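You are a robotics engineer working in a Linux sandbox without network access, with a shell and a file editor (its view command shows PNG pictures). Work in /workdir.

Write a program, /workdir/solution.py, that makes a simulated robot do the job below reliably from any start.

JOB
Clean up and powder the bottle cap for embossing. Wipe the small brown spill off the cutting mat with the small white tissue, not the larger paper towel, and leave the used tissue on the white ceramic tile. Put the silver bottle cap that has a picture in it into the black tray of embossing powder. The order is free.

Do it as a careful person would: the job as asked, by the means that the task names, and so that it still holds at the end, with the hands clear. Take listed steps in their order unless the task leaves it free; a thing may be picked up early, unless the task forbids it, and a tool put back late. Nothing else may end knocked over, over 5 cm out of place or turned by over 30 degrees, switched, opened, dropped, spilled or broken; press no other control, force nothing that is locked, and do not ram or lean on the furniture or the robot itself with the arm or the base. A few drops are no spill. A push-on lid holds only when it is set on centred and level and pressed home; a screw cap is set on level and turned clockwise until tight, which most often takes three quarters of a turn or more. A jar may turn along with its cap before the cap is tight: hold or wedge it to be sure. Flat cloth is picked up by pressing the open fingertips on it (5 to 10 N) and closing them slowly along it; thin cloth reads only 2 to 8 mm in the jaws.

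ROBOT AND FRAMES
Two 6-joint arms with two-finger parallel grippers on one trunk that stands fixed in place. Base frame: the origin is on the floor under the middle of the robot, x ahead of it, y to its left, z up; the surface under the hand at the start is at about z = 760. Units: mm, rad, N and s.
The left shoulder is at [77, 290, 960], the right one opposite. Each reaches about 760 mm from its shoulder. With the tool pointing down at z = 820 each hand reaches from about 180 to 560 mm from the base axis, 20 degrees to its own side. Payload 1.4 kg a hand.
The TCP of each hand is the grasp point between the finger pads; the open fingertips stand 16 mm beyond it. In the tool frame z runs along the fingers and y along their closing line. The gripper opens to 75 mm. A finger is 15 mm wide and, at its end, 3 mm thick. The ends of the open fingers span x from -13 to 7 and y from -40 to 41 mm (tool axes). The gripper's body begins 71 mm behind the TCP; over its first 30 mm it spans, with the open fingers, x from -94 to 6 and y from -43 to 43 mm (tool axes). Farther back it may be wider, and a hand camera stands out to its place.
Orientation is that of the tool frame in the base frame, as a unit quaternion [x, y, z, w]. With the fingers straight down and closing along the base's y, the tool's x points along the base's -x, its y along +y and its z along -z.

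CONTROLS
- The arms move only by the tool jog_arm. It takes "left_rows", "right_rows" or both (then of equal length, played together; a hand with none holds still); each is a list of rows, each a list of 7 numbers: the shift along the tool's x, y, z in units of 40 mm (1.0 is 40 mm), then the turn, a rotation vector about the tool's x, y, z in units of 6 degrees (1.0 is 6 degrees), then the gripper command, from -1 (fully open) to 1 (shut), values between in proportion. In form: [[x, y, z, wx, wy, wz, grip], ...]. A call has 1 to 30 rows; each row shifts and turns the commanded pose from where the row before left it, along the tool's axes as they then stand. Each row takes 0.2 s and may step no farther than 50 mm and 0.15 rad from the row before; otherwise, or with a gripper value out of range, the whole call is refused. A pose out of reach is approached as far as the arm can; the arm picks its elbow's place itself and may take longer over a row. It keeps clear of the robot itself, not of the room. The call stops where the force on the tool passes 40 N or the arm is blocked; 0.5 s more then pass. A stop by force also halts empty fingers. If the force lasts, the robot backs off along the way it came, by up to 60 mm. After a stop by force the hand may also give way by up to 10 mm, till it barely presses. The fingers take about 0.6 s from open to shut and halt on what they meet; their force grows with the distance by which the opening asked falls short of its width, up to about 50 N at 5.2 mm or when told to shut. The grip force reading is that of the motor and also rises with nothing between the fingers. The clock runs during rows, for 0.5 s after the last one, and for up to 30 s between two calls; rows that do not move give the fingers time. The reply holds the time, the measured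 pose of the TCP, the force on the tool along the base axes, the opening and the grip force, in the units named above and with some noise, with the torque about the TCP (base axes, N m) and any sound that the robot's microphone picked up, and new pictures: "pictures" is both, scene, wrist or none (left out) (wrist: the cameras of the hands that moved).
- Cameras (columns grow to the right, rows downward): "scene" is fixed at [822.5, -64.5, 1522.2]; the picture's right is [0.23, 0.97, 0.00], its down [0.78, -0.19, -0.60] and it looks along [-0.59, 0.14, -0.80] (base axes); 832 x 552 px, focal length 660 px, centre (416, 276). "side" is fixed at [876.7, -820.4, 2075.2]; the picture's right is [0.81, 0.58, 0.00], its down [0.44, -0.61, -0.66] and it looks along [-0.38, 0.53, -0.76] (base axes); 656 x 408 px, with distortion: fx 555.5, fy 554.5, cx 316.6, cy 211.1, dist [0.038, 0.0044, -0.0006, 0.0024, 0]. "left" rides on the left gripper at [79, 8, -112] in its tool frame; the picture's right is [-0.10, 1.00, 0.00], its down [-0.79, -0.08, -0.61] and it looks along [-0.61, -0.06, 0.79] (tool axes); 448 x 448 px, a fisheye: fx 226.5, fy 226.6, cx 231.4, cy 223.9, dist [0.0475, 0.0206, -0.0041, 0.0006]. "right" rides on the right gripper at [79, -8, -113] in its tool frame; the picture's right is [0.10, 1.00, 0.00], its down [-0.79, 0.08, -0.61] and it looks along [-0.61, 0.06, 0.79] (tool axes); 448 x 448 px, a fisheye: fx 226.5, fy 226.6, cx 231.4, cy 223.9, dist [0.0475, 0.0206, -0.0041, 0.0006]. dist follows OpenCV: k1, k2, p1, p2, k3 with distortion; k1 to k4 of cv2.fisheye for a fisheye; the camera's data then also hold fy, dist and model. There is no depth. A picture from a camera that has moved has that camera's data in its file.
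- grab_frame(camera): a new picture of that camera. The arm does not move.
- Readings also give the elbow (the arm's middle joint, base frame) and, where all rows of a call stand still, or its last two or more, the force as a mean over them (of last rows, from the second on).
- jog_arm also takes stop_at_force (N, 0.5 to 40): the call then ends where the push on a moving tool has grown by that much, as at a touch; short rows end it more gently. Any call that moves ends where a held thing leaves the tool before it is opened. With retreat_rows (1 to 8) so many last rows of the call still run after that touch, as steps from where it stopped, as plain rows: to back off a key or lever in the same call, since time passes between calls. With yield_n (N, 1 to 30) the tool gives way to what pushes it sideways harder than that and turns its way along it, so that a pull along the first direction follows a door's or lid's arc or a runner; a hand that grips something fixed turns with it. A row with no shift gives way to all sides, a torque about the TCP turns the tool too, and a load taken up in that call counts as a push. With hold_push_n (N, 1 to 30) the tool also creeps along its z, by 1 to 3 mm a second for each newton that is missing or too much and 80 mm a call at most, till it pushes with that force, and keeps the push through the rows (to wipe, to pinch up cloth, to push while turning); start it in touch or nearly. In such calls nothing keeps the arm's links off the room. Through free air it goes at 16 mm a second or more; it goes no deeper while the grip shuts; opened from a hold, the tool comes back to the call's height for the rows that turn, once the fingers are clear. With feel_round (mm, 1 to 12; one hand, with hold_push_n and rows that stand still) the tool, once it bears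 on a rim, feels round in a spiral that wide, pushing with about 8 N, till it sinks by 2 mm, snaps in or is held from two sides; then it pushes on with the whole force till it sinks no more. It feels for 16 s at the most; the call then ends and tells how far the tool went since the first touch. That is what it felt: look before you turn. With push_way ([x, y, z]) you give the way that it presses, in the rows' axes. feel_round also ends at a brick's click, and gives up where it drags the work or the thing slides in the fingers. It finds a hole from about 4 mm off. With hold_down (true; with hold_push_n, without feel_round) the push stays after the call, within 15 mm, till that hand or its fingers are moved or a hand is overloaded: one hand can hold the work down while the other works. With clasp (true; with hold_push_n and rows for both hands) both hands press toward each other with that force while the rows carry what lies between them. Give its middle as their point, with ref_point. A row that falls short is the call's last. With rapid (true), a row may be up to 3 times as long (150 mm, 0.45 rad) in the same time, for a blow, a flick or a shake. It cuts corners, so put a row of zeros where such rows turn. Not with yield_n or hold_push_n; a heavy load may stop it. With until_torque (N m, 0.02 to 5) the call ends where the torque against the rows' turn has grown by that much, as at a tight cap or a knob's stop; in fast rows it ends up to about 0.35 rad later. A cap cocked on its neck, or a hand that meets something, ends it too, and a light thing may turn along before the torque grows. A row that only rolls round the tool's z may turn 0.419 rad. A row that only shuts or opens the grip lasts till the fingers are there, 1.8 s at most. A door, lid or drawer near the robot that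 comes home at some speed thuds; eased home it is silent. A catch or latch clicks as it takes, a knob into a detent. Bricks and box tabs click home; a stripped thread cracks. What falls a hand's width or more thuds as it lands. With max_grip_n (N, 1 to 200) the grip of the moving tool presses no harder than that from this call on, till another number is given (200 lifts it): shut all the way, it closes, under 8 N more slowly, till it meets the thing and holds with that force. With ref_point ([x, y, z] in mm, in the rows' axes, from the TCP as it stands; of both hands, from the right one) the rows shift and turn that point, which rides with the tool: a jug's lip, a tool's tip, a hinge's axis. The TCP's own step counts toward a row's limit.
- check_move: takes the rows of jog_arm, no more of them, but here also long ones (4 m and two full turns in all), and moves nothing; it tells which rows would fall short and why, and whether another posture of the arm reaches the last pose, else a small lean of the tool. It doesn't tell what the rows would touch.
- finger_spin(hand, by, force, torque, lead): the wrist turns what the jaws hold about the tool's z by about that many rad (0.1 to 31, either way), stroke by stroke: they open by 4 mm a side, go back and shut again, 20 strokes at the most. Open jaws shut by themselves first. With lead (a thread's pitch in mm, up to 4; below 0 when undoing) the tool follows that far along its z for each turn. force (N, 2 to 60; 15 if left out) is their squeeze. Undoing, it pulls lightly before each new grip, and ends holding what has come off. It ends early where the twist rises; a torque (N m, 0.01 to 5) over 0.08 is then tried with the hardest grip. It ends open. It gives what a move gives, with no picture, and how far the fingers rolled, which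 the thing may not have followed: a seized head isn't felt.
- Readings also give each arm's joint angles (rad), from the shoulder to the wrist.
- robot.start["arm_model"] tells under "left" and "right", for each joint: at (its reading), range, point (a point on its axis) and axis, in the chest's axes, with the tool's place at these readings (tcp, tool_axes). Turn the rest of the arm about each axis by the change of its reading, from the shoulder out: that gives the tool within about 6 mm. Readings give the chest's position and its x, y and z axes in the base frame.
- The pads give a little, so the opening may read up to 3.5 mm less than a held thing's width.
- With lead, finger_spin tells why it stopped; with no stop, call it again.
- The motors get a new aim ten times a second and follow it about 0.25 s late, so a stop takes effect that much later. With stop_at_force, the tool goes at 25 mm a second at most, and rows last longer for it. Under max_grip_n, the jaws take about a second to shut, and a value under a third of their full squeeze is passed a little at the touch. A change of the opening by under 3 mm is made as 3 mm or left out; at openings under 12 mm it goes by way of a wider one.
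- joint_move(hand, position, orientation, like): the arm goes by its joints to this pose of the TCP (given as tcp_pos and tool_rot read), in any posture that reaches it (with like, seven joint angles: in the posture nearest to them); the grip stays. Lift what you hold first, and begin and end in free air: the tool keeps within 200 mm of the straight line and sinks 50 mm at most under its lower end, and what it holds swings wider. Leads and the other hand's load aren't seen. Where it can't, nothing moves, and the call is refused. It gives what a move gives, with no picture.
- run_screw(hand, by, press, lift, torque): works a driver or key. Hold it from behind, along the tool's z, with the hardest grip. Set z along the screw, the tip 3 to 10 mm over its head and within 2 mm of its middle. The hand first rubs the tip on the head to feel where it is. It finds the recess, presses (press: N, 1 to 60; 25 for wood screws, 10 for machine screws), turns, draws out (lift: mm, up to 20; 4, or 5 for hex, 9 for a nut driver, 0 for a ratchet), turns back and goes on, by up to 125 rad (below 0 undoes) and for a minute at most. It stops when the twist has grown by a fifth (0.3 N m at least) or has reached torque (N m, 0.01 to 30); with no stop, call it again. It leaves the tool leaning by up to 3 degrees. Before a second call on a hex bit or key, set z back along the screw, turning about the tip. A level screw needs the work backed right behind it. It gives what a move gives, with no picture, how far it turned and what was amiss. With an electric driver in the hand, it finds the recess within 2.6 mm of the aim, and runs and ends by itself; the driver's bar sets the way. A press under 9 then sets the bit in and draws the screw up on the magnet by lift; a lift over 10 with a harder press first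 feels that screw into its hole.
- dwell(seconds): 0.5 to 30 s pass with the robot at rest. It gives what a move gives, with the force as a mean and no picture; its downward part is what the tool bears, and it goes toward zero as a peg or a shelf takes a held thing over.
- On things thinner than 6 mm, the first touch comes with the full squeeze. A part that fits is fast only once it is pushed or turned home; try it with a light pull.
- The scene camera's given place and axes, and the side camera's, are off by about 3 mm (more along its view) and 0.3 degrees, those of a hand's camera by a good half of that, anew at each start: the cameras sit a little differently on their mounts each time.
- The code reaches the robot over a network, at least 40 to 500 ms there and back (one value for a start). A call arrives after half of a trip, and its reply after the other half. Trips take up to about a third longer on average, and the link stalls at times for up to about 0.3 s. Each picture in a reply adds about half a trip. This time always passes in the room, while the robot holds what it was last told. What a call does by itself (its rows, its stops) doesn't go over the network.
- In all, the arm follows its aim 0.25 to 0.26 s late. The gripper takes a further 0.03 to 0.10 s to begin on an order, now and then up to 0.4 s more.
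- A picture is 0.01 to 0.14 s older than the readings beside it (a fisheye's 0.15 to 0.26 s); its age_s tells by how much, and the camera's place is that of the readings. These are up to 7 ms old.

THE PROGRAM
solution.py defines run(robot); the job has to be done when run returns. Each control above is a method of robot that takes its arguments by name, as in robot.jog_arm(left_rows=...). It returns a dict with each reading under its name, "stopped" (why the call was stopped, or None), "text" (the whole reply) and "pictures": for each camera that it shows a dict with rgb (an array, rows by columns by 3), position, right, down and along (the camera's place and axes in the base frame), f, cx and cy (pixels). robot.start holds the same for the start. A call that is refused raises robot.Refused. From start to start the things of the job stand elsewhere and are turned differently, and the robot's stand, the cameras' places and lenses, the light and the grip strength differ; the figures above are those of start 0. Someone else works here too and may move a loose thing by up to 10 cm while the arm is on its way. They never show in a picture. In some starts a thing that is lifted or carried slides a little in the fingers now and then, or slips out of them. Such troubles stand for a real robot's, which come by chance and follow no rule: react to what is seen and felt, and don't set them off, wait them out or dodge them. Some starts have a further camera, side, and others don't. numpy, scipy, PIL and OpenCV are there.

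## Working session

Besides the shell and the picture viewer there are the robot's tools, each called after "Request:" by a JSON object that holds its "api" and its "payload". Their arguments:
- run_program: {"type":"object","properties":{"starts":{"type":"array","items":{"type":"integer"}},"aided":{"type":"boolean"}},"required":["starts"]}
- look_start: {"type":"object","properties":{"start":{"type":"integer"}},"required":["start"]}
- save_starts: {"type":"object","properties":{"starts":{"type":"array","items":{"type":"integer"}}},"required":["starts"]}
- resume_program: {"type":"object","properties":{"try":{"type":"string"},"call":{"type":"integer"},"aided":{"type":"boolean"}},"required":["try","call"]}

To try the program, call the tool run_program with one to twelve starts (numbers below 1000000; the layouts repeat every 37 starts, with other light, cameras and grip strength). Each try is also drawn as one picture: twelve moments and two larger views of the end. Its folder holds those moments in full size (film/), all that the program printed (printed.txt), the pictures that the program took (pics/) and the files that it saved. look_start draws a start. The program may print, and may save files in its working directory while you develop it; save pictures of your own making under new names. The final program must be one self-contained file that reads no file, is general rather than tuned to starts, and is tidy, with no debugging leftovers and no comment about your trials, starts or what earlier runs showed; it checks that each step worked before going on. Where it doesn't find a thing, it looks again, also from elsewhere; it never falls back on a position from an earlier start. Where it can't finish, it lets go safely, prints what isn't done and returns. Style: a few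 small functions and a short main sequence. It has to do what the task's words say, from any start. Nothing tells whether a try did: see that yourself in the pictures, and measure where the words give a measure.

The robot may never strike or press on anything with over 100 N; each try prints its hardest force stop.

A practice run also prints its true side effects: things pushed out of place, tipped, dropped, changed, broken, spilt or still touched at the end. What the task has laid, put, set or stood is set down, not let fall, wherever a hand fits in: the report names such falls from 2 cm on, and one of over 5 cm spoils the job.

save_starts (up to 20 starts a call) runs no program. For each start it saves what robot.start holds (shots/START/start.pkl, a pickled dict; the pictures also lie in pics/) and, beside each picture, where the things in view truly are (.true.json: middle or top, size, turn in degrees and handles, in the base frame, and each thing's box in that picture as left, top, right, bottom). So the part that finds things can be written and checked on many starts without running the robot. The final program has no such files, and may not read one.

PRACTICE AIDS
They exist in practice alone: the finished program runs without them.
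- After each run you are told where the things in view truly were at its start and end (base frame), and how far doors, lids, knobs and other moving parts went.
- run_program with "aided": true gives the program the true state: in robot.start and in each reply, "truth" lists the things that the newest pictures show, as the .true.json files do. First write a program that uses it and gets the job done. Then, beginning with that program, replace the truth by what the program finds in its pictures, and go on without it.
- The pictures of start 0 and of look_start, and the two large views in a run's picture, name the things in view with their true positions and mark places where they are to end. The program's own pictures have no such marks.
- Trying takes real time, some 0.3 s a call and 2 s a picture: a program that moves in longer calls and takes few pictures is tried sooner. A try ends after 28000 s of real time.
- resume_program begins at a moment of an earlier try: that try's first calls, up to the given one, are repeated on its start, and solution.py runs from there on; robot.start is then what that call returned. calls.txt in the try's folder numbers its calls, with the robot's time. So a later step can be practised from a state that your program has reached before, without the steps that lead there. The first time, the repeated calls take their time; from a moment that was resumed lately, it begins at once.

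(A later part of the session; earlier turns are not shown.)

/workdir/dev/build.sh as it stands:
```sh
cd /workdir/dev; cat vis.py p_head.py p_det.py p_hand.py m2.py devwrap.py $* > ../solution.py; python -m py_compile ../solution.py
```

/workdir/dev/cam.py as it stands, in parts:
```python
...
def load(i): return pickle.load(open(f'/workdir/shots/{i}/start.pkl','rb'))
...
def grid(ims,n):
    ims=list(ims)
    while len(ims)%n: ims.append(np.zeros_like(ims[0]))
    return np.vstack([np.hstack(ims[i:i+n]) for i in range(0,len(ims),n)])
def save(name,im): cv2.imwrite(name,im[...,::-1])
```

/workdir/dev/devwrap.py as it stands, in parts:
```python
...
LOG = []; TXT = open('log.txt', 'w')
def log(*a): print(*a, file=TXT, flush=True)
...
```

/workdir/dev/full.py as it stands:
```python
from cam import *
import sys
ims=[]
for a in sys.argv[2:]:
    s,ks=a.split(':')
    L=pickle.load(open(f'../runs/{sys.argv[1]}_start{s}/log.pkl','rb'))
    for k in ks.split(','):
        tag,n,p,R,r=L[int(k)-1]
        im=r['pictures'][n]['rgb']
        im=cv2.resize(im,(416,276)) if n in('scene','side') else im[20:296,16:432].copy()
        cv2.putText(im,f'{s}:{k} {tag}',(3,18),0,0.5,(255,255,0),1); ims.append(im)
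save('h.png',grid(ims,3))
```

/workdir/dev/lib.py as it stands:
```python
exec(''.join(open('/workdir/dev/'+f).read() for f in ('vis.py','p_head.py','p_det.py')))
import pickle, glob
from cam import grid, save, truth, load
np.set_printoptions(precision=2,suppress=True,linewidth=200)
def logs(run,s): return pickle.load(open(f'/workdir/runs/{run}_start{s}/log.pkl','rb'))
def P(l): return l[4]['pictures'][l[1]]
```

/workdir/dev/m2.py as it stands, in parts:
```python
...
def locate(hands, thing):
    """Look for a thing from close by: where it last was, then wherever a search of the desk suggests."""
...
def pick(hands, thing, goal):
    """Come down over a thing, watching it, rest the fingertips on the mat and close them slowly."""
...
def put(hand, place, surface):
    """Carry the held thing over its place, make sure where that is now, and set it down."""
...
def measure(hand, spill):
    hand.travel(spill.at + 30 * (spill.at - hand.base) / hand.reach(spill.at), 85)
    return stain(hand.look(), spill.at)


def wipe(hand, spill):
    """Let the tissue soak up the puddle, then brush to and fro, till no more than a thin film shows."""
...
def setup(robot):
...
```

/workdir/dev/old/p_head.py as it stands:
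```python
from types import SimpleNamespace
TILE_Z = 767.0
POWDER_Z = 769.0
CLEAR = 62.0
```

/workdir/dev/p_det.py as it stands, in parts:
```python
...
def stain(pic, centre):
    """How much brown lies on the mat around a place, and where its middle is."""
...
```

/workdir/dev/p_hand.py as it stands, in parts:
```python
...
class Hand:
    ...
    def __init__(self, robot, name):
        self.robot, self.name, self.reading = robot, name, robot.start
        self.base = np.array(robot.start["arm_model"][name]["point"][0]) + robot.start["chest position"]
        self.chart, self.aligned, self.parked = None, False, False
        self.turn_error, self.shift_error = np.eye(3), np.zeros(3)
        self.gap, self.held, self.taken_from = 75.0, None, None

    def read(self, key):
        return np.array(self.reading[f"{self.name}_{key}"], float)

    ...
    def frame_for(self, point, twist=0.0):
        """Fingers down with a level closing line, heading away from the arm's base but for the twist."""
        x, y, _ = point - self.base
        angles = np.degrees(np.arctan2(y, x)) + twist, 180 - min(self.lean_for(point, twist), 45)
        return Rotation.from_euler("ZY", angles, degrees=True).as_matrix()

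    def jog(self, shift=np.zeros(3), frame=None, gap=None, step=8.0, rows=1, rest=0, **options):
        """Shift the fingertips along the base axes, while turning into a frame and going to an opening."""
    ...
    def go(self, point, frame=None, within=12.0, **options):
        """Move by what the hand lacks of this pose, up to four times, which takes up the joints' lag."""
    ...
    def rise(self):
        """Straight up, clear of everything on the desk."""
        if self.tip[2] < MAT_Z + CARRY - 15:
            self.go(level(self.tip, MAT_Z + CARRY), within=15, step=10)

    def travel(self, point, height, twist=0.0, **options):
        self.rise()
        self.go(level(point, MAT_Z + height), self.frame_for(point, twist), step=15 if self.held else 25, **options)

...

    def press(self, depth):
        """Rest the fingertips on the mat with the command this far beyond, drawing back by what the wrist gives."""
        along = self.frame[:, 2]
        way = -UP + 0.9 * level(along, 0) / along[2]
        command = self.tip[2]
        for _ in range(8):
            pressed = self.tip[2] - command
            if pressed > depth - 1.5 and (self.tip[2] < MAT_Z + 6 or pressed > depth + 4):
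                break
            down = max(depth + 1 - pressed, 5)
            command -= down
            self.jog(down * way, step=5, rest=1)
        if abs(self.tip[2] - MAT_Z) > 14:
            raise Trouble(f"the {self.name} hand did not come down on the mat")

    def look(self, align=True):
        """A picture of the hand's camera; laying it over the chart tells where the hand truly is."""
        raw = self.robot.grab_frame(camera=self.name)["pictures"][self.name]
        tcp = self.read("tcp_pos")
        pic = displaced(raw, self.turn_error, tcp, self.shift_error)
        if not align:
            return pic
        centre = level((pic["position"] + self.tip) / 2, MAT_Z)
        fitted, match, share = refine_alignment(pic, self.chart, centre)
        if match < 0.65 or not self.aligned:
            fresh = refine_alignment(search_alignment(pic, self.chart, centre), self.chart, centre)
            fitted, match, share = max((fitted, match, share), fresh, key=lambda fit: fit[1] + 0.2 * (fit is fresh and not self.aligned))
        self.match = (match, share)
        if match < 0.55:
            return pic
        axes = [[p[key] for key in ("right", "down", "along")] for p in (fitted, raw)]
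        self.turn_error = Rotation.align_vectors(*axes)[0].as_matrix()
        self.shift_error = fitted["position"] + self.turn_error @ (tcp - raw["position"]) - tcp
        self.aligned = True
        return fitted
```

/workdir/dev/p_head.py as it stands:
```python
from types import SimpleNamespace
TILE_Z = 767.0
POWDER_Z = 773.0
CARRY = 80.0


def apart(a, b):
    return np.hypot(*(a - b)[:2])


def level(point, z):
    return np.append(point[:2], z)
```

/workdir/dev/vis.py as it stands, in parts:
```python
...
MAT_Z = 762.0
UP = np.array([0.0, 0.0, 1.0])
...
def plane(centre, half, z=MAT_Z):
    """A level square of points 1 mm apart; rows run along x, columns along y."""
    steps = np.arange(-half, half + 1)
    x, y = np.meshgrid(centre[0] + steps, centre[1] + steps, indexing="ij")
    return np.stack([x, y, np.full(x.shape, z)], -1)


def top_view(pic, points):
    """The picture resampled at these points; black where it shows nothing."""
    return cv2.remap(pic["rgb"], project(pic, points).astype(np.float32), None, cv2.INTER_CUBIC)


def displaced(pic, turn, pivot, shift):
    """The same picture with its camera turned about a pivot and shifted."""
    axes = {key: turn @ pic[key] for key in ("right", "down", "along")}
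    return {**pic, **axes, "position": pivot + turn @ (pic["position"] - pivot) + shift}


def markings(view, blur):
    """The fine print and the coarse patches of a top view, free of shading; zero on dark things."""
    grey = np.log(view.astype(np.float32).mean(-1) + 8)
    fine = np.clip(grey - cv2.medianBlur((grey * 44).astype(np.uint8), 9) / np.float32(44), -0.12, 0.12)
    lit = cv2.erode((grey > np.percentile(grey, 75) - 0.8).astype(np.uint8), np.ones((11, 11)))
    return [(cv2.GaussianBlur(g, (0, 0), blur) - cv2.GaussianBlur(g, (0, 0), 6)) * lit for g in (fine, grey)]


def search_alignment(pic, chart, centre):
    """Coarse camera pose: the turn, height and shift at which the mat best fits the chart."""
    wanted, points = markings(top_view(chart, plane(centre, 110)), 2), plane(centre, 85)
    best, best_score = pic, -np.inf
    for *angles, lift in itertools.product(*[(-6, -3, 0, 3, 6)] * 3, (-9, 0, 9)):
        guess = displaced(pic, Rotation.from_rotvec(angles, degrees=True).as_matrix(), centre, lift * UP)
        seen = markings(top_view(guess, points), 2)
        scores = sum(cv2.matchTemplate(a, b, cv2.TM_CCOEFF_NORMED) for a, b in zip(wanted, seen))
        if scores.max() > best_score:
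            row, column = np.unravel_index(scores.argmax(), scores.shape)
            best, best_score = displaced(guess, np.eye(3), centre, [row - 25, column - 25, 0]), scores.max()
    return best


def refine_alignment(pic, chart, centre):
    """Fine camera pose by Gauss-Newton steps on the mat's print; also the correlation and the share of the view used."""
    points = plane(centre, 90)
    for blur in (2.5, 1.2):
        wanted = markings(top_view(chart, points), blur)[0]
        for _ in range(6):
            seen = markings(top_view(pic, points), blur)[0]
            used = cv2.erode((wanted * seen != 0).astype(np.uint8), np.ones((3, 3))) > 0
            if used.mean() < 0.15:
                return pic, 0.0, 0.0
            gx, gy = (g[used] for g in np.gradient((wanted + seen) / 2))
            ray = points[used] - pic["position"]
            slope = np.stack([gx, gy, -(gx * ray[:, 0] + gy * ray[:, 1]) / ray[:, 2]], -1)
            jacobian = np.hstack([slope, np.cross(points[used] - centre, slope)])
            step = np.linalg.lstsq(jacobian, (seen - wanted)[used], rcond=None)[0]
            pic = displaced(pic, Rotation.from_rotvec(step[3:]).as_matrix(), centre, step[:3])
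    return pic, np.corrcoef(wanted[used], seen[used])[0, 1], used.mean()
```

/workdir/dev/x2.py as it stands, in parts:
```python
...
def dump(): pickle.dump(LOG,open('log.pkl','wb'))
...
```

```bash
cd /workdir/dev; grep -E "^#" ../runs/026_start17/log.txt | cut -c1-150 | awk '{print}' | sed -E 's/look at//' | sed -n '1,10p;19,30p'; grep -E " r [a-z_/]*wipe +t=" ../runs/026_start9/log.txt | cut -c1-150; python full.py 026 17:1,5,17,19,21,22
```

```text
#2  r clean_up/locate      [ 270.7 -171.7  881.9] [31.3 19.5  0. ] match 0.07 0.43 err [0. 0. 0.] [0. 0. 0.]
#3  r clean_up/locate      [426.1 -92.  887.4] [29.3 20.5 -0.2] match 0.07 0.49 err [0. 0. 0.] [0. 0. 0.]
#4  r pick/locate          [ 545.5 -106.   887. ] [25.6 19.4 -1.9] match 0.73 0.64 err [ 4.6 -3.5 -1.9] [-2.4  0.8  3.3]
#5  r clean_up/pick        [567.3 -86.  823.4] [23.2 21.2  0.2] match 0.82 0.64 err [ 4.1 -1.8 -1.9] [-2.3  1.1  3.7]
#6  r clean_up/pick        [565.8 -86.3 797.5] [23.1 21.2 -0.2] match 0.82 0.63 err [ 4.  -1.7 -1.9] [-2.4  1.   3.6]
#7  r clean_up/pick        [563.1 -87.2 764.7] [22.8 22.8 -0.2] match 0.79 0.54 err [ 3.4 -0.4 -0.6] [-2.8  1.   3.7]
#8  r clean_up/pick        [551.5 -91.8 829.2] [22.6 19.2 -0.1] match 0.79 0.54 err [ 3.4 -0.4 -0.6] [-2.8  1.   3.7]
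#9  r wipe/measure         [479.2 -44.8 850.8] [31.1 20.5 -0.2] match 0.46 0.71 err [ 3.4 -0.4 -0.6] [-2.8  1.   3.7]
#10 r clean_up/wipe        [449.4 -63.4 794. ] [31.2 19.9 -0.1] match 0.10 0.56 err [ 3.4 -0.4 -0.6] [-2.8  1.   3.7]
#11 r wipe/measure         [478.4 -42.8 857.1] [31.6 21.1  0.3] match 0.44 0.65 err [ 3.4 -0.4 -0.6] [-2.8  1.   3.7]
#20 l powder_ca/locate     [456.4 223.9 877.6] [-10.8  19.8   0.3] match 0.49 0.47 err [12.6 30.7 -0.1] [-1.6 -0.1  0.5]
#21 r pick/locate          [521.2 -47.1 891.3] [28.9 21.1 -0.5] match 0.63 0.72 err [ 4.2 -3.9 -2.1] [-2.2 -0.1  3.4]
#22 l powder_ca/pick       [556.6 -13.5 820.4] [-34.   30.7   2.4] match 0.56 0.68 err [25.6 47.4  3.6] [-0.4 -2.7  0.9]
#23 l powder_ca/locate     [458.4 227.2 886.5] [-10.8  20.7  -0.2] match 0.47 0.51 err [25.6 47.4  3.6] [-0.4 -2.7  0.9]
#24 r pick/locate          [521.6 -48.4 892.8] [28.5 21.5 -0.4] match 0.62 0.71 err [ 4.  -3.8 -2.2] [-2.3 -0.2  3.4]
#25 l powder_ca/pick       [548.1  -8.3 832.2] [-34.8  30.7  -0.2] match 0.55 0.75 err [26.5 70.2  8.4] [-1.1 -3.3  0.7]
#26 l powder_ca/locate     [474.  245.4 876.4] [-7.9 19.2  0. ] match 0.38 0.51 err [26.5 70.2  8.4] [-1.1 -3.3  0.7]
#27 r pick/locate          [522.8 -46.  891.2] [29.2 21.  -0.4] match 0.62 0.72 err [ 4.4 -4.7 -2.2] [-2.2  0.2  3.5]
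#28 l powder_ca/pick       [560.9 -15.1 820.3] [-33.3  28.3   0.3] match 0.62 0.56 err [51.2 72.9 -2.2] [ 0.2 -2.2  1. ]
#29 l powder_ca/locate     [481.  263.1 873.1] [-5.  19.5  0.2] match 0.19 0.34 err [51.2 72.9 -2.2] [ 0.2 -2.2  1. ]
#30 r pick/locate          [521.3 -45.5 885.1] [29.3 19.7 -0.4] match 0.62 0.74 err [ 4.8 -4.  -2.2] [-2.3  0.4  3.5]
#31 l powder_ca/pick       [546.3 -31.6 832.2] [-34.6  31.1  -0.2] match 0.62 0.67 err [50.6 73.1  3.2] [-0.5 -2.8  0.9]
    r clean_up/wipe       t=62 at [ 456.8 -117.4  790.9] [24.5 20.1  0.1] off [-0.5  0.  -1.1] F [ 3.2  1.  -0.3] gap 1.5 53.1 
    r clean_up/wipe       t=64 at [ 461.9 -114.7  782.4] [24.4 21.3  0.2] off [4.6 2.6 9.4] F [2.6 2.1 0. ] gap 1.5 52.9 
    r clean_up/wipe       t=64 at [ 459.6 -117.5  776. ] [24.8 20.3 -0. ] off [ 2.3 -0.1  3. ] F [-5.8 -2.   1.9] gap 1.5 52.9 
    r clean_up/wipe       t=66 at [ 456.2 -117.   766.6] [25.  19.7 -0.1] off [-1.1  0.4  0.6] F [-3.6 -2.3  2.5] gap 1.5 52.8 
    r clean_up/wipe       t=78 at [ 449.3 -103.   766.1] [25.  19.9 -0.7] off - F [-1.5 -3.4  2.3] gap 1.5 53.1 
    r clean_up/wipe       t=81 at [ 462.  -128.3  765.5] [25.6 19.9  1.1] off - F [0.7 3.2 1.8] gap 1.5 52.7 
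    r clean_up/wipe       t=84 at [ 451.8 -103.3  766. ] [24.8 20.1 -1.3] off - F [-3.3 -4.4  2.7] gap 1.5 52.4 
    r clean_up/wipe       t=86 at [ 463.8 -128.7  765.7] [25.4 20.1  0.6] off - F [-3.6  1.9  2.8] gap 1.5 53.2 
    r clean_up/wipe       t=89 at [ 459.3 -117.9  765.9] [24.9 20.1 -1.2] off - F [-0.7 -2.1  3. ] gap 1.5 52.7 
```

View /workdir/dev/h.png

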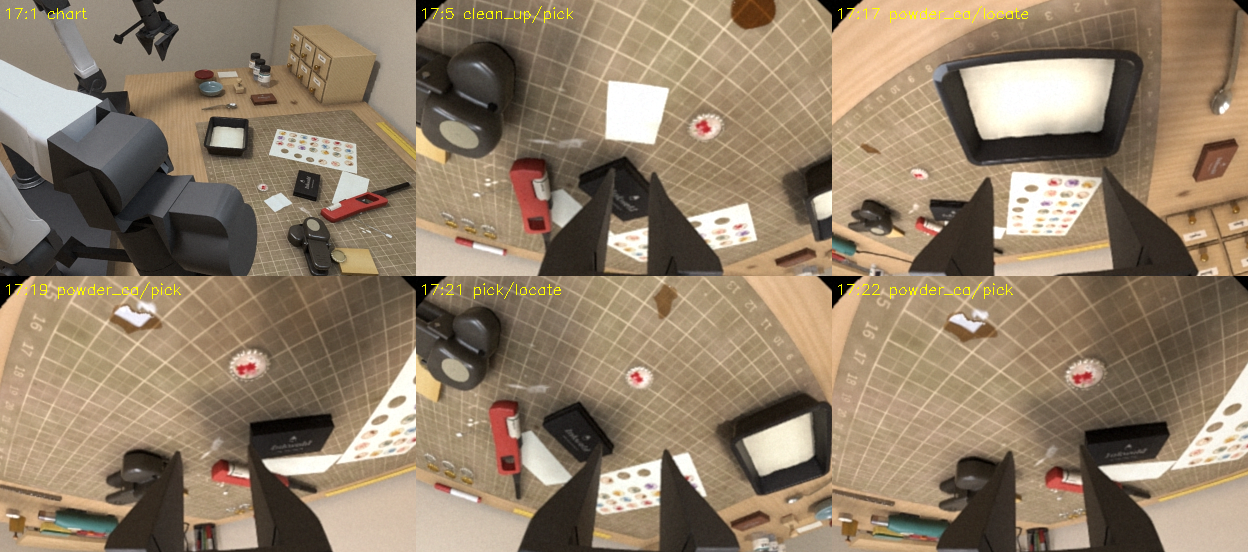

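```bash
cd /workdir/dev; ls ../shots | tr '\n' ' '; python - <<'E'
from lib import *
import os,re
print()
for s in sorted(map(int,os.listdir('../shots'))):
    st=pickle.load(open(f'../shots/{s}/start.pkl','rb')); p=st['pictures']
    print(s,np.round(p['scene']['position']).astype(int),p['scene']['rgb'].shape[:2],round(p['scene']['f']),np.round(p['side']['position']).astype(int) if 'side' in p else '',end=' | ')
print()
for d in sorted(glob.glob('../runs/026*')+glob.glob('../runs/017*')):
    for h in 'lr':
        R=[]
        for l in open(d+'/log.txt'):
            m=re.match(r'#\d+\s*'+h+r' .*match (\S+) (\S+) err \[(.*?)\] \[(.*?)\]',l)
            if m and float(m[1])>0.7: R.append([*map(float,m[3].split()),*map(float,m[4].split())])
        if R: R=np.array(R); print(d[8:],h,len(R),np.round(np.median(R,0),0),'spread',np.round(np.ptp(R,axis=0),0))
E
```

```text
0 1 10 11 12 13 14 15 16 17 18 19 2 20 21 22 23 24 25 26 27 28 29 3 30 31 32 33 34 35 36 4 5 6 7 8 9 
0 [ 822  -64 1522] (552, 832) 660 [ 877 -820 2075] | 1 [ 969 -440 1748] (552, 832) 758 [ 641  494 1610] | 2 [ 767  322 1586] (552, 832) 617 [ 346 -392 1586] | 3 [ 582 -462 1461] (552, 832) 662 [ 784  608 1383] | 4 [ 858  105 1546] (552, 832) 620 [ 496 -498 1548] | 5 [ 828  -80 1586] (552, 832) 660 [ 969  470 1796] | 6 [ 882    6 1553] (552, 832) 652 [ 610  571 1553] | 7 [ 875  260 1474] (552, 832) 709 [  72  715 1337] | 8 [ 718  562 1445] (552, 832) 682 [ 570 -428 1523] | 9 [ 800  159 1562] (552, 832) 669 [ 580 -713 1830] | 10 [ 818 -144 1584] (552, 832) 636 [ 695  468 1524] | 11 [ 846 -360 1402] (552, 832) 654 [ -10  999 1597] | 12 [ 861  173 1517] (552, 832) 700 [ 423  654 1475] | 13 [ 828   42 1556] (552, 832) 654 [ 357 -633 1414] | 14 [ 941  748 1649] (552, 832) 758 [ 915 -409 1405] | 15 [ 755 -802 1579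] (552, 832) 758 [ 279  752 1389] | 16 [ 828  306 1547] (552, 832) 625 [ 524 -932 1561] | 17 [ 295 -621 1376] (552, 832) 626 [ 826  248 1519] | 18 [ 418 -538 1433] (552, 832) 652 [ 232  678 1493] | 19 [ 708  250 1551] (552, 832) 742 [ 925 -414 1821] | 20 [ 913  204 1527] (552, 832) 641 [ 718 -416 1480] | 21 [ 787 -425 1388] (552, 832) 668 [ 699  413 1551] | 22 [ 936 -603 1703] (552, 832) 758 [ 608  788 1656] | 23 [ 865  339 1465] (552, 832) 758 [ 836 -372 1385] | 24 [ 506 -469 1515] (552, 832) 648 [ 800  248 1557] | 25 [ 998 -529 1676] (552, 832) 758 [ 773  482 1449] | 26 [ 656 -692 1804] (552, 832) 758 [ 860  224 1544] | 27 [ 720  436 1538] (552, 832) 747 [1006 -175 1876] | 28 [  65  660 1377] (552, 832) 758 [ 826  247 1514] | 29 [ 819  453 1346] (552, 832) 758 [ 288 -672 1346] | 30 [ 898 -468 1336] (552, 832) 687 [ 718  385 1511] | 31 [ 833  469 1831] (552, 832) 758 [ 950 -286 1831] | 32 [ 352  773 1372] (552, 832) 758 [ 780   69 1590] | 33 [ 250  763 1337] (552, 832) 756 [ 863 -376 1337] | 34 [ 848 -139 1569] (552, 832) 630 [ 516  479 1598] | 35 [ 810  227 1532] (552, 832) 655 [ 467 -432 1532] | 36 [ 738  204 1596] (552, 832) 616 [ 804 -442 1880] | 
017_start14 l 7 [12. 25. -8.  1.  4. -1.] spread [ 6. 15.  5.  1.  2.  1.]
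017_start14 r 18 [ 7.  9. -7.  1.  3. -0.] spread [3. 4. 5. 1. 1. 1.]
017_start25 l 1 [ 4. 14. -9. -4.  4.  1.] spread [0. 0. 0. 0. 0. 0.]
017_start25 r 25 [-2.  1.  2. -1.  0. -0.] spread [5. 3. 4. 1. 1. 0.]
017_start30 l 3 [ 6. -0.  0.  0. -0. -3.] spread [ 8. 23. 10.  1.  4.  0.]
017_start30 r 21 [  1. -10.  -3.   0.   2.   1.] spread [5. 4. 5. 1. 1. 1.]
026_start1 l 10 [-9.  5.  3.  2. -3. -2.] spread [1. 3. 3. 0. 0. 0.]
026_start1 r 13 [-10.   4.   4.  -1.  -0.  -2.] spread [2. 2. 2. 1. 1. 1.]
026_start10 r 23 [-7. -0.  7.  1. -3. -3.] spread [6. 4. 4. 1. 2. 1.]
026_start11 l 8 [-1.  3. -2.  0.  3.  4.] spread [3. 2. 3. 0. 1. 0.]
026_start11 r 13 [-1. -8. -1. -1. -0.  0.] spread [2. 2. 2. 0. 1. 0.]
026_start12 l 8 [-8. -9.  6. -1. -3.  1.] spread [1. 1. 1. 0. 0. 0.]
026_start12 r 13 [-5. -7.  1.  1. -0.  1.] spread [2. 2. 2. 0. 1. 0.]
026_start13 l 8 [ 6. 13. -4.  3.  0. -1.] spread [0. 0. 2. 0. 0. 0.]
026_start13 r 14 [ 3.  9.  2.  1. -2.  1.] spread [3. 3. 2. 0. 1. 0.]
026_start16 l 9 [-3.  2. -3. -1.  1.  2.] spread [3. 2. 2. 1. 1. 0.]
026_start16 r 21 [-5. -1.  2. -2. -1.  3.] spread [2. 5. 3. 1. 1. 1.]
026_start17 r 5 [ 4. -2. -2. -2.  1.  4.] spread [1. 3. 1. 0. 0. 0.]
026_start4 r 21 [-6. -7.  1.  0.  1.  1.] spread [3. 2. 5. 1. 1. 1.]
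026_start6 l 8 [-2. -8.  3. -0. -3. -1.] spread [1. 1. 3. 0. 0. 0.]
026_start6 r 21 [-3. -1.  1. -1. -2.  1.] spread [5. 4. 3. 2. 1. 0.]
026_start7 l 7 [ 4. -1.  2. -0. -1. -2.] spread [0. 1. 1. 0. 0. 0.]
026_start7 r 15 [  0. -12.   3.   0.   1.  -3.] spread [6. 2. 2. 0. 2. 0.]
026_start8 l 10 [ 1. -3.  1.  1. -1.  0.] spread [0. 1. 1. 0. 0. 0.]
026_start8 r 13 [  0. -12.  -4.   0.   3.  -1.] spread [1. 2. 4. 1. 1. 1.]
026_start9 l 1 [ 4. -1.  6. -2. -4. -0.] spread [0. 0. 0. 0. 0. 0.]
026_start9 r 27 [ 4.  3.  6.  2. -1. -1.] spread [4. 3. 2. 0. 2. 0.]
```

```bash
cd /workdir/dev; python - <<'E'
from lib import *
st=pickle.load(open('../shots/0/start.pkl','rb'))
for h in ('left','right'): print(h,np.round(st['arm_model'][h]['range'],2).tolist(), st['arm_model'][h]['point'][0])
ims=[]
for s,c in ((0,'side'),(31,'scene'),(28,'scene'),(33,'scene'),(17,'scene'),(27,'side')):
    p=pickle.load(open(f'../shots/{s}/start.pkl','rb'))['pictures'][c]; im=cv2.resize(p['rgb'],(416,276)); cv2.putText(im,f'{s} {c}',(3,18),0,0.5,(255,255,0),1); ims.append(im)
save('h.png',grid(ims,3))
E
```

```text
left [[-2.58, 3.02], [-1.54, 2.06], [0.0, 0.0], [0.03, 3.05], [-1.54, 1.54], [0.03, 3.11], [-2.06, 2.06]] [60.0, 300.0, -40.9]
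right [[-2.58, 3.02], [-1.54, 2.06], [0.0, 0.0], [0.03, 3.05], [-1.54, 1.54], [0.03, 3.11], [-2.06, 2.06]] [60.0, -300.0, -40.9]
```

View /workdir/dev/h.png

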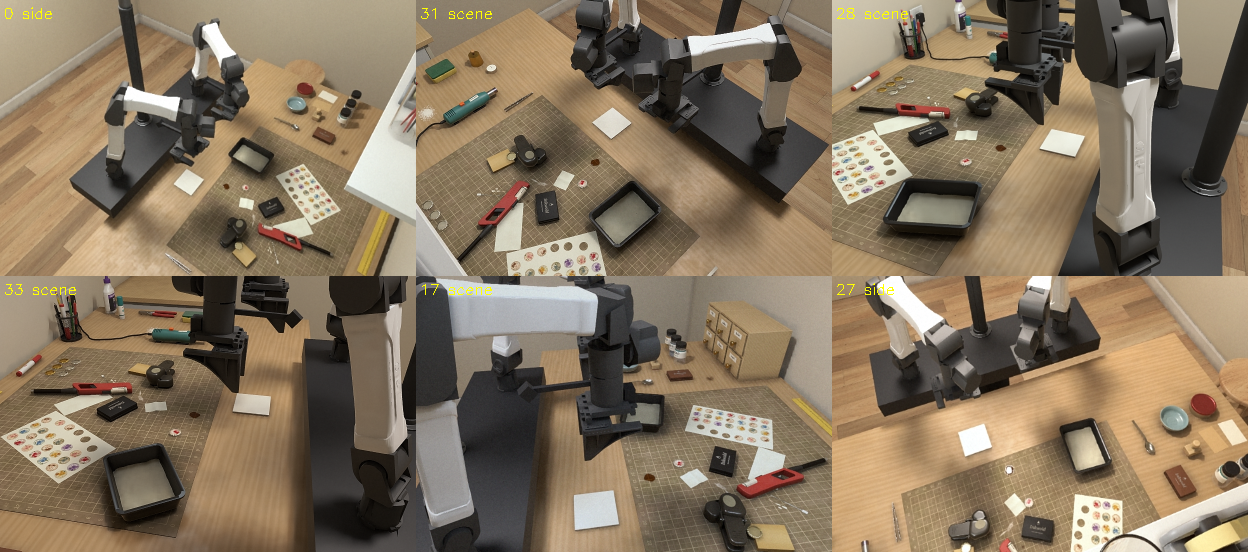

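```bash
cd /workdir/dev; ls ../runs/026_start9; python - <<'E'
from lib import *
import re
for d in sorted(glob.glob('../runs/026*')):
    R=[];pz=None
    for l in open(d+'/log.txt'):
        m=re.match(r' +[lr] clean_up/wipe +t=(\d+) at \[(.*?)\].* off (\S).*F \[(.*?)\] gap (\S+) (\S+)',l)
        if m: R.append((np.array(m[2].split(),float),m[3]=='-',float(m[4].split()[2]),m[5],m[6]))
        m=re.match(r' +[lr] pick/press +t=(\d+) at \[(.*?)\]',l)
        if m and not R: pz=float(m[2].split()[2])
    k=[i for i,r in enumerate(R) if r[1]]
    print(d[8:],'press z',pz,'soak z',R[k[0]-1][0][2],'strokes',[round(np.linalg.norm((R[i][0]-R[i-1][0])[:2])) for i in k],'z',[round(R[i][0][2]-pz,1) for i in k],'Fz',round(np.mean([R[i][2] for i in k]),1),R[-1][3:])
E
```

```text
calls.txt
film
film.png
log.pkl
log.txt
pics
printed.txt
solution.py
026_start1 press z 765.3 soak z 767.5 strokes [19, 40, 38, 35, 15] z [np.float64(2.2), np.float64(1.5), np.float64(1.5), np.float64(1.3), np.float64(1.0)] Fz 1.6 ('1.4', '55.8')
026_start10 press z 768.1 soak z 765.6 strokes [17, 33, 34, 31, 10] z [np.float64(-2.1), np.float64(-2.3), np.float64(-2.1), np.float64(-2.4), np.float64(-2.4)] Fz 1.8 ('1.5', '26.0')
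026_start11 press z 764.1 soak z 767.4 strokes [21, 41, 41, 40, 18] z [np.float64(3.5), np.float64(2.9), np.float64(3.2), np.float64(2.8), np.float64(2.4)] Fz 0.4 ('1.4', '50.1')
026_start12 press z 763.5 soak z 766.3 strokes [21, 41, 38, 37, 17] z [np.float64(1.5), np.float64(1.4), np.float64(1.4), np.float64(1.0), np.float64(1.1)] Fz 0.8 ('1.6', '60.2')
026_start13 press z 761.6 soak z 767.2 strokes [21, 43, 42, 42, 23] z [np.float64(5.4), np.float64(4.8), np.float64(5.3), np.float64(4.8), np.float64(5.1)] Fz 1.2 ('1.6', '54.2')
026_start16 press z 764.3 soak z 766.6 strokes [18, 31, 28, 27, 9] z [np.float64(1.4), np.float64(0.9), np.float64(0.9), np.float64(0.8), np.float64(0.7)] Fz 1.4 ('1.5', '52.1')
026_start17 press z 763.4 soak z 765.6 strokes [16, 34, 31, 33, 15] z [np.float64(1.9), np.float64(1.5), np.float64(1.6), np.float64(1.8), np.float64(1.6)] Fz 2.3 ('1.6', '33.1')
026_start4 press z 764.5 soak z 767.6 strokes [19, 37, 35, 34, 16] z [np.float64(3.1), np.float64(2.8), np.float64(3.0), np.float64(2.6), np.float64(2.7)] Fz 1.4 ('1.5', '58.0')
026_start6 press z 761.5 soak z 766.7 strokes [23, 39, 38, 37, 19] z [np.float64(3.5), np.float64(1.3), np.float64(1.1), np.float64(0.9), np.float64(0.9)] Fz 1.2 ('1.4', '55.2')
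026_start7 press z 767.9 soak z 768.1 strokes [18, 31, 29, 29, 11] z [np.float64(0.5), np.float64(0.0), np.float64(0.6), np.float64(0.0), np.float64(0.3)] Fz 2.5 ('1.4', '52.0')
026_start8 press z 763.0 soak z 767.3 strokes [21, 42, 42, 41, 22] z [np.float64(2.4), np.float64(2.2), np.float64(2.5), np.float64(1.0), np.float64(0.7)] Fz 0.2 ('1.4', '53.6')
026_start9 press z 765.2 soak z 766.6 strokes [16, 28, 27, 28, 12] z [np.float64(0.9), np.float64(0.3), np.float64(0.8), np.float64(0.5), np.float64(0.7)] Fz 2.5 ('1.5', '52.7')
```

```bash
cd /workdir/dev; for r in 005_start3 006_start3 007_start3 008_start3 009_start3 010_start3 011_start3 012_start3 013_start3 014_start3; do echo "== $r: $(cat ../runs/$r/printed.txt ../runs/$r/log.txt 2>/dev/null | grep -E '^(RES|res|stain)' | cut -c1-60 | tr '\n' '|' | cut -c1-420)"; done; cat x3.py | head -60; cat z.py
```

```text
== 005_start3: 
== 006_start3: 
== 007_start3: RES A (783, 712, array([-0.8, -0. ]))|RES A 9 (624, 155, array([-2.2,  1.3])) 1.4|RES A 12 (743, 174, array([-3.3,  0.5])) 1.4|RES A 15 (710, 169, array([-5.5, -0.2])) 1.4|RES A 18 (743, 176, array([-5.5, -0.5])) 1.4|
== 008_start3: RES E (783, 712, array([-0.8, -0. ]))|RES E dab 9 (761, 285, array([1.5, 1.9])) 1.8|RES E brush 11 (656, 151, array([-1.2,  1.2])) 1.8|RES E rub 13 (937, 192, array([-4.9, -1.7])) 1.8|
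== 009_start3: RES I (780, 707, 1.3, array([-0.7, -0.2,  0. ]))|RES I brush 8 (565, 206, 0.5, array([12.9,  5.9,  0. ])) 1.4|RES I brush 10 (651, 170, 0.35, array([12.8,  6.1,  0. ])) 1|RES I soak 16 (630, 165, 0.35, array([12.7,  7.1,  0. ])) 1.|
== 010_start3: RES M (781, 708, 1.3, array([-0.7, -0.1,  0. ]))|RES M brush 8 (607, 175, 0.41, array([4.1, 2.2, 0. ])) 1.4 5|RES M loose 12 (617, 171, 0.37, array([4. , 2.4, 0. ])) 2.7 |
== 011_start3: RES Q (783, 710, 1.3, array([-0.7, -0.2,  0. ]))|RES Q brush 8 (605, 182, 0.39, array([-10.7,  -2.9,   0. ]))|RES Q print light 9 (594, 182, 0.39, array([-11. ,  -2.4,   |RES Q print press 10 (585, 179, 0.4, array([-11.3,  -2.3,   |RES Q again 11 (638, 181, 0.37, array([-8.7, -1.4,  0. ])) 1|
== 012_start3: RES U (785, 717, 1.31, array([-0.8, -0.1,  0. ]))|RES U dip 7 (768, 416, 0.81, array([-8.6,  6.1,  0. ])) 23.9|
== 013_start3: RES U (782, 711, 1.3, array([-0.7, -0.1,  0. ]))|RES U dip 7 (776, 662, 1.26, array([-0.8, -0.3,  0. ])) 23.9|RES U brush 14 (658, 158, 0.31, array([1. , 0.8, 0. ])) 1.4 |RES U brush 16 (712, 170, 0.31, array([-0.8,  0.7,  0. ])) 1|
== 014_start3: RES W (782, 711, 1.3, array([-0.7, -0.1,  0. ]))|RES W aside 12 (571, 175, 0.42, array([-4.2, 14.3,  0. ])) 2|RES W pinched 16 (512, 171, 0.47, array([-7. , 14.8,  0. ]))|

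def run(robot):
    l, r = [Hand(robot, name) for name in ("left", "right")]
    def tell(rep):
        print([(t.get('name'), t.get('centre')) if isinstance(t, dict) else t for t in (rep['truth'] if isinstance(rep['truth'], list) else rep['truth'].items()) if 'cap' in str(t)[:60]])
    for c in ('scene', 'side', 'left', 'right'):
        try: tell(robot.grab_frame(camera=c))
        except Exception as e: print(c, repr(e)[:80])
    l.gap = 0; l.jog(gap=75, rows=4, rest=3); print(l.reading['text'][-200:])
    for c in ('scene', 'left'): tell(robot.grab_frame(camera=c))
from vis import *
from cam import grid,save,truth
import pickle,glob,sys
ims=[]
for a in sys.argv[2:]:
    s,ks=a.split(':')
    L=pickle.load(open(f'../runs/{sys.argv[1]}_start{s}/log.pkl','rb'))
    T=truth(int(s)%37)
    c=np.array(T['small tissue']['centre'][:2])+[-113,22]
    for k in ks.split(','):
        tag,n,p,R,r=L[int(k)-1]
        pts=plane(c,55); pts=cv2.resize(pts,None,fx=2.5,fy=2.5)
        im=top_view(r['pictures'][n],pts)
        im=np.clip(im*1.3,0,255).astype(np.uint8)
        cv2.putText(im,f'{s}:{k} {tag}',(3,18),0,0.5,(255,255,0),1); ims.append(im)
save('h.png',grid(ims,4))
```

```bash
cd /workdir/dev; python z.py 026 6:9,11 13:9,11 11:9,11 4:9,11 9:9,11 16:9,11
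```

```text
(no output)
```

View /workdir/dev/h.png

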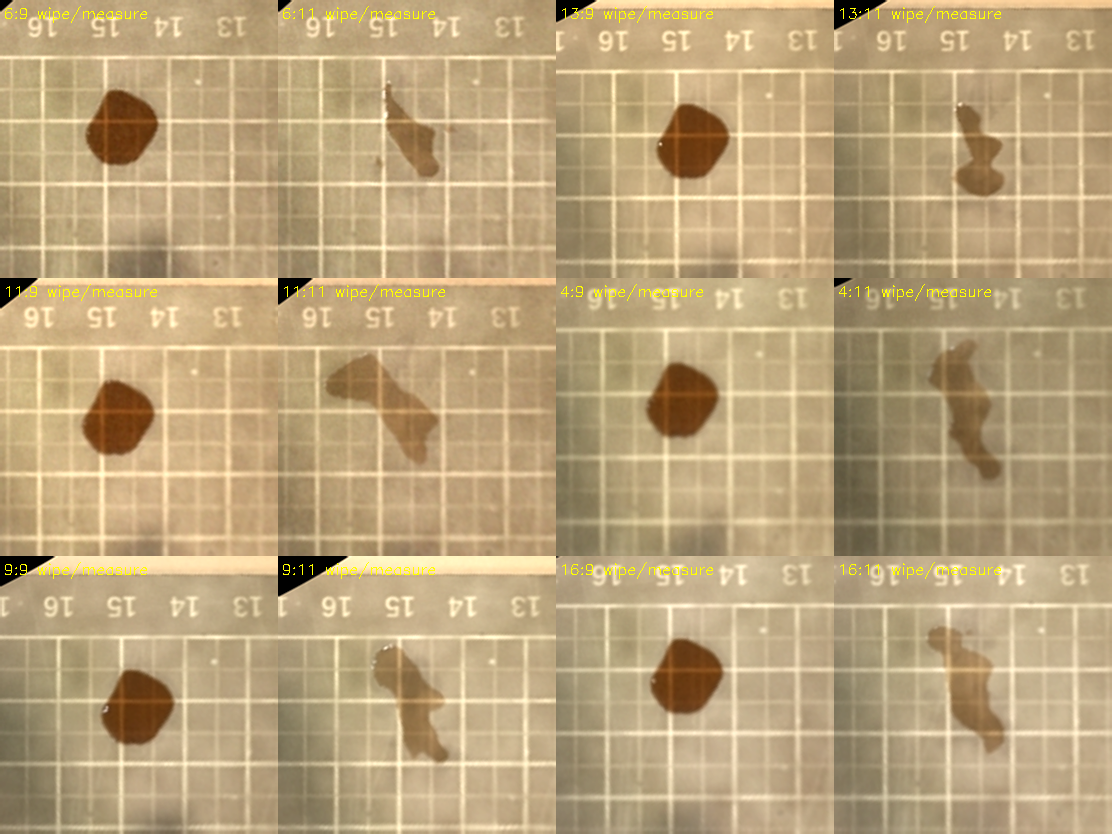

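```bash
cd /workdir/dev; for r in 009_start3 010_start3 011_start3 013_start3 014_start3; do echo "=== $r"; awk '/^def run\(robot\)/{n++} n>=1' ../runs/$r/solution.py | grep -vE "^\s*$|^_|LOG|pickle|traceback" | tail -32 | grep -E "mode|if m|res\(|brush|jog|go\(|move|dwell" | cut -c1-170 | tail -16; done; for r in 007 008 009 010 011 012 014; do for d in ../runs/${r}_*; do grep -hE '^RES' $d/printed.txt $d/log.txt 2>/dev/null | sed -E 's/RES ([A-Z]) ?([a-z ]*)[0-9]* ?\(([0-9]+), ([0-9]+).*/\1 \2\3\/\4/' | tr '\n' ',' ; echo; done; done
```

```text
=== 009_start3
    h.move(gap=0, rows=12, rest=2)
    h.move(t.at + 50 * UP, R0, step=10); h.look()
    if V == 'I': A = brush(A); A = brush(A); A = soak(A)
    if V == 'J': A = soak(A); A = brush(A)
        for _ in range(6): A = brush(A)
            down(A, 2); robot.dwell(seconds=30); h.look(); A = check('dab')
    r = _move(s, *a, **k); p, R = s.pose()
Hand.move, Hand.look = _m, _l
=== 010_start3
    h.move(t.at + 50 * UP, R0, step=10); h.look()
    if V in 'NO': A = brush(A); A = brush(A)
        A = brush(A); down(A, 3); h.look(); h.move(gap=3.5, rest=3); h.look(); robot.dwell(seconds=10); h.look(); check('loose')
        down(A, 3); h.move(gap=34, rows=5); robot.dwell(seconds=15); h.look()
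        for g in (20, 13, 9, 5): h.move(gap=g, rows=3, rest=2); h.look()
    r = _move(s, *a, **k); p, R = s.pose()
Hand.move, Hand.look = _m, _l
=== 011_start3
        down(A - 45 * Y, 6); h.press(15); robot.dwell(seconds=5); check('print press')
        down(A, 2); robot.dwell(seconds=10); check('again')
        h.move(h.aim + 55 * Y, step=1.5); h.look(); check('drag slow')
        down(A, 2); robot.dwell(seconds=5); check('fast lift', step=40)
        down(A, 2); robot.dwell(seconds=5); h.move(h.aim + 50 * Y + 25 * UP, step=1); check('slant')
    r = _move(s, *a, **k); p, R = s.pose()
Hand.move, Hand.look = _m, _l
=== 013_start3
    h.move(t.at + 60 * UP, R0); t = find_tissue(h.look(), t.at, 110)
    h.move(gap=0, rows=12, rest=2)
    h.move(t.at + 50 * UP, R0, step=10); h.look()
    brush(h, A); A = check('brush')
    else: brush(h, A); A = check('brush')
    h.move([300, -300, 1150], tool_frame(0, 0)); log(h.reading['text']); log({k: v for k, v in h.reading.items() if k not in ('text', 'pictures')})
    r = _move(s, *a, **k); p, R = s.pose()
Hand.move, Hand.look = _m, _l
=== 014_start3
    down(A, 3); h.move(gap=34, rows=5); h.move(h.aim + 35 * UP, step=8); robot.dwell(seconds=20); h.look()
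        h.move(gap=24); h.descend(A, R); h.press(10); h.move(h.aim - 75 * Y, step=5); h.look()
        h.move(gap=0); down(A + 45 * Y, 3); h.press(2); h.move(h.aim - 105 * Y, step=5); h.look(); h.move(h.aim + 15 * Y)
        h.descend(B, R); h.press(14); h.move(gap=0, rows=12, rest=2); check('pinched')
    r = _move(s, *a, **k); p, R = s.pose()
Hand.move, Hand.look = _m, _l
C 755/634,C 559/157,C 752/194,C 738/199,C 802/204,
B 798/696,B 764/207,B 870/207,B 913/218,B 970/225,
A 783/712,A 624/155,A 743/174,A 710/169,A 743/176,
D 773/657,D 691/186,D 737/195,D 810/206,D 832/213,
G 759/637,G dab 847/351,G brush 553/147,G wait 467/139,
F 794/687,F 790/389,
E 783/712,E dab 761/285,E brush 656/151,E rub 937/192,
H 782/658,H sweep 976/259,H slow 1043/221,
K 762/639,K brush 533/143,K brush 702/172,K brush 831/201,K brush 745/185,K brush 867/201,K brush 920/205,
J 794/687,J soak 702/179,J brush 854/208,
I 780/707,I brush 565/206,I brush 651/170,I soak 630/165,
L 769/651,L dab 473/125,L dab 563/143,L dab 740/197,L dab 849/206,
O 758/638,O brush 742/554,O brush 740/546,
N 795/694,N brush 780/610,N brush 778/593,
M 781/708,M brush 607/175,M loose 617/171,
P 781/662,RES P loose5 13 (0, 0, 0, array([0., 0., 0.])) 5.6 0.1,
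S 761/638,S slow lift 657/176,S fast lift 778/200,
R 798/695,R drag slow 810/177,
Q 783/710,Q brush 605/182,Q print light 594/182,Q print press 585/179,Q again 638/181,
T 773/656,T fast lift 624/157,T slant 515/144,
V 799/696,V brush 801/202,V dip 739/180,
U 785/717,U dip 768/416,
X 798/697,X aside 617/177,
W 782/711,W aside 571/175,W pinched 512/171,
```

```bash
cd /workdir/dev; python - <<'E'
s=open('vis.py').read()
a=s.index('def search_alignment'); b=s.index('def refine_alignment')
s=s[:a]+'''def search_alignment(pic, chart, centre, turns, slack):
    """Coarse camera pose: the turn, height and shift at which the mat best fits the chart."""
    wanted, points = markings(top_view(chart, plane(centre, 85 + slack)), 2), plane(centre, 85)
    best, best_score = pic, -np.inf
    for *angles, lift in itertools.product(turns, turns, turns, np.array([-0.36, 0, 0.36]) * slack):
        guess = displaced(pic, Rotation.from_rotvec(angles, degrees=True).as_matrix(), centre, lift * UP)
        seen = markings(top_view(guess, points), 2)
        scores = sum(cv2.matchTemplate(a, b, cv2.TM_CCOEFF_NORMED) for a, b in zip(wanted, seen))
        if scores.max() > best_score:
            row, column = np.unravel_index(scores.argmax(), scores.shape)
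            best, best_score = displaced(guess, np.eye(3), centre, [row - slack, column - slack, 0]), scores.max()
    return best


'''+s[b:]
open('vis.py','w').write(s)
s=open('p_hand.py').read()
a=s.index('    def travel'); b=s.index('    def press')
s=s[:a]+'''    def swing(self, ahead, aside):
        point = level(self.base + [ahead, aside * np.sign(self.base[1]), 0], MAT_Z + 200)
        self.go(point, self.frame_for(point), 40, step=25)

    def travel(self, point, height, twist=0.0, **options):
        if self.parked:
            self.swing(240, 130)
        self.rise()
        self.go(level(point, MAT_Z + height), self.frame_for(point, twist), step=15 if self.held else 25, **options)

    def park(self):
        """Round to the arm's own side, clear of the other arm and of the cameras' view."""
        if not self.parked:
            self.rise()
            self.swing(240, 130)
            self.swing(0, 280)
            self.parked = True

'''+s[b:]
a=s.index('    def look')
s=s[:a]+'''    def fit(self, pic, raw, centre):
        """Match, turn and shift of the hand's true pose against the one that is read, starting from a guess."""
        fitted, match, share = refine_alignment(pic, self.chart, centre)
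        axes = [[p[key] for key in ("right", "down", "along")] for p in (fitted, raw)]
        turn, tcp = Rotation.align_vectors(*axes)[0], self.read("tcp_pos")
        shift = fitted["position"] + turn.apply(tcp - raw["position"]) - tcp
        likely = share > (0.35 if self.aligned else 0.55) and np.linalg.norm(shift) < 24 and turn.magnitude() < 0.15
        self.match = (match, share)
        return match * likely, turn.as_matrix(), shift

    def look(self, align=True):
        """A picture of the hand's camera; laying it over the chart tells where the hand truly is."""
        raw = self.robot.grab_frame(camera=self.name)["pictures"][self.name]
        pic = displaced(raw, self.turn_error, self.read("tcp_pos"), self.shift_error)
        centre = level((pic["position"] + self.tip) / 2, MAT_Z)
        if align and centre[0] > MAT_EDGE:
            fits = [self.fit(pic, raw, centre)]
            if not self.aligned or fits[0][0] < 0.65:
                spread = ((-2, 0, 2), 9) if self.aligned else ((-6, -3, 0, 3, 6), 25)
                fits = fits * self.aligned + [self.fit(search_alignment(pic, self.chart, centre, *spread), raw, centre)]
            match, turn, shift = max(fits, key=lambda fit: fit[0])
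            self.match = (match, self.match[1])
            if match > 0.55:
                self.turn_error, self.shift_error, self.aligned = turn, shift, True
        return displaced(raw, self.turn_error, self.read("tcp_pos"), self.shift_error)
'''
s=s.replace("if align and centre[0] > MAT_EDGE:","if align:")
open('p_hand.py','w').write(s)
E
cat > x8.py <<'E'

def run(robot):
    hands, spill, tile, tray, tissue, cap = setup(robot)
    locate(hands, spill); hand = pick(hands, tissue, np.array([300, -100, 767.]))
    wipe(hand, spill)
    def res(tag):
        amount, at = measure(hand, spill); log('RES', tag, len(LOG), round(amount)); return at
    at = stain(LOG[-1][4]['pictures'][hand.name], spill.at)[1]
    frame = hand.frame_for(at); side = frame[:, 1]; out = np.cross(side, UP)
    def down(p, h):
        hand.go(p + 30 * UP, frame); hand.go(p + (h + 7) * UP, frame, 4); hand.go(p + h * UP, frame, 3)
    for h in (5, 9, 13):
        down(at + 15 * out, h)
        for d in (-25, 20, -10): hand.go(at + d * out + h * UP, frame, 8, step=4)
        robot.dwell(seconds=8); at = res(f'along{h}')
    down(at, 4)
    for i, d in enumerate((20, -20, 18, -16, 14, -12, 10, -8, 6, -4)): hand.jog(level(at + d * side - hand.tip, 1.8), step=4)
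    at = res('rising')
    down(at + 10 * out, 4); hand.jog(-55 * out + 22 * UP, step=1.5); at = res('ramp')
    put(hand, tile, TILE_Z) if locate(hands, tile) else 0
    for h in hands: h.park()
_run = run
def run(robot):
    try: _run(robot)
    finally: pickle.dump(LOG, open('log.pkl', 'wb'))
E
sh build.sh x8.py
```

```text
(no output)
```

Request:
{"api": "run_program", "payload": {"starts": [17,28], "aided": true}}

```text
start 17: the program ran to its end; ended at 296 s after 137 calls; force stops 0; side effects: none; picture: runs/027_start17/film.png
truly, at the start (base frame, mm): small tissue middle [565.0, -89.0, 763.0], its own corners [[529.0, -79.0, 762.0], [546.0, -121.0, 762.0], [601.0, -99.0, 762.0], [585.0, -57.0, 762.0]], 100% lying open; ceramic tile top [300.0, -150.0, 767.0], turned -93.0 degrees; picture bottle cap middle [542.0, -31.0, 764.0], turned -77.0 degrees; powder tray middle [486.0, 194.0, 783.0], turned 74.0 degrees; ceramic tile middle [300.0, -150.0, 763.0], turned -90.0 degrees; punch lever middle [588.0, -272.0, 797.0], turned to -0.0 degrees (shut 0.0, open 14.0); circle punch middle [583.0, -243.0, 787.0], turned 78.0 degrees; tweezers middle [478.0, -458.0, 764.0], turned 0.0 degrees; tweezers leaf middle [480.0, -464.0, 764.0], turned to -0.0 degrees (shut 0.0, open 5.0); blank bottle cap middle [637.0, -272.0, 776.0], turned -90.0 degrees; teaspoon middle [502.0, 420.0, 768.0], turned 0.0 degrees; ink pad lid middle [662.0, -48.0, 775.0], turned 59.0 degrees
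truly, at the end (base frame, mm): small tissue middle [303.0, -157.0, 768.0], its own corners [[292.0, -156.0, 767.0], [298.0, -175.0, 767.0], [313.0, -155.0, 767.0], [307.0, -140.0, 767.0]], 30% lying open; ceramic tile top [300.0, -150.0, 767.0], turned -93.0 degrees; picture bottle cap middle [542.0, -31.0, 764.0], turned -77.0 degrees; powder tray middle [486.0, 194.0, 783.0], turned 74.0 degrees
truly, parts that move: punch lever turns from 0 (shut) to 14 (open) degrees: -0 at the start, -0 to -0 on the way, -0 at the end; tweezers leaf turns from 0 (shut) to 5 (open) degrees: -0 at the start, -0 to -0 on the way, -0 at the end; heat tool switch slides from 0 (shut) to 12 (open) mm: 0 at the start, 0 to 0 on the way, 0 at the end; lighter safety switch slides from 0 (shut) to 5 (open) mm: 0 at the start, 0 to 0 on the way, 0 at the end; lighter trigger slides from 0 (shut) to 8 (open) mm: -0 at the start, -0 to -0 on the way, -0 at the end

start 28: the program ran to its end; ended at 287 s after 138 calls; force stops 0; side effects: none; picture: runs/027_start28/film.png
truly, at the start (base frame, mm): small tissue middle [565.0, -89.0, 763.0], its own corners [[529.0, -79.0, 762.0], [546.0, -121.0, 762.0], [601.0, -99.0, 762.0], [585.0, -57.0, 762.0]], 100% lying open; ceramic tile top [300.0, -150.0, 767.0], turned -93.0 degrees; picture bottle cap middle [507.0, 18.0, 764.0], turned -83.0 degrees; powder tray middle [473.0, 198.0, 783.0], turned -164.0 degrees; ceramic tile middle [300.0, -150.0, 763.0], turned -90.0 degrees; punch lever middle [588.0, -272.0, 797.0], turned to -0.0 degrees (shut 0.0, open 14.0); circle punch middle [583.0, -243.0, 787.0], turned 78.0 degrees; blank bottle cap middle [637.0, -272.0, 776.0], turned -90.0 degrees; tweezers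 middle [478.0, -458.0, 764.0], turned 0.0 degrees; tweezers leaf middle [480.0, -464.0, 764.0], turned to -0.0 degrees (shut 0.0, open 5.0); ink pad lid middle [662.0, -48.0, 775.0], turned 59.0 degrees; embossing ink pad middle [662.0, -48.0, 768.0], turned 59.0 degrees
truly, at the end (base frame, mm): small tissue middle [310.0, -140.0, 769.0], its own corners [[300.0, -143.0, 767.0], [307.0, -152.0, 767.0], [321.0, -128.0, 769.0], [315.0, -126.0, 770.0]], 25% lying open; ceramic tile top [300.0, -149.0, 767.0], turned -93.0 degrees; picture bottle cap middle [507.0, 18.0, 764.0], turned -83.0 degrees; powder tray middle [473.0, 198.0, 783.0], turned -164.0 degrees
truly, parts that move: punch lever turns from 0 (shut) to 14 (open) degrees: -0 at the start, -0 to -0 on the way, -0 at the end; tweezers leaf turns from 0 (shut) to 5 (open) degrees: -0 at the start, -0 to -0 on the way, -0 at the end; heat tool switch slides from 0 (shut) to 12 (open) mm: 0 at the start, 0 to 0 on the way, 0 at the end; lighter safety switch slides from 0 (shut) to 5 (open) mm: 0 at the start, 0 to 0 on the way, 0 at the end; lighter trigger slides from 0 (shut) to 8 (open) mm: -0 at the start, -0 to -0 on the way, -0 at the end
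```

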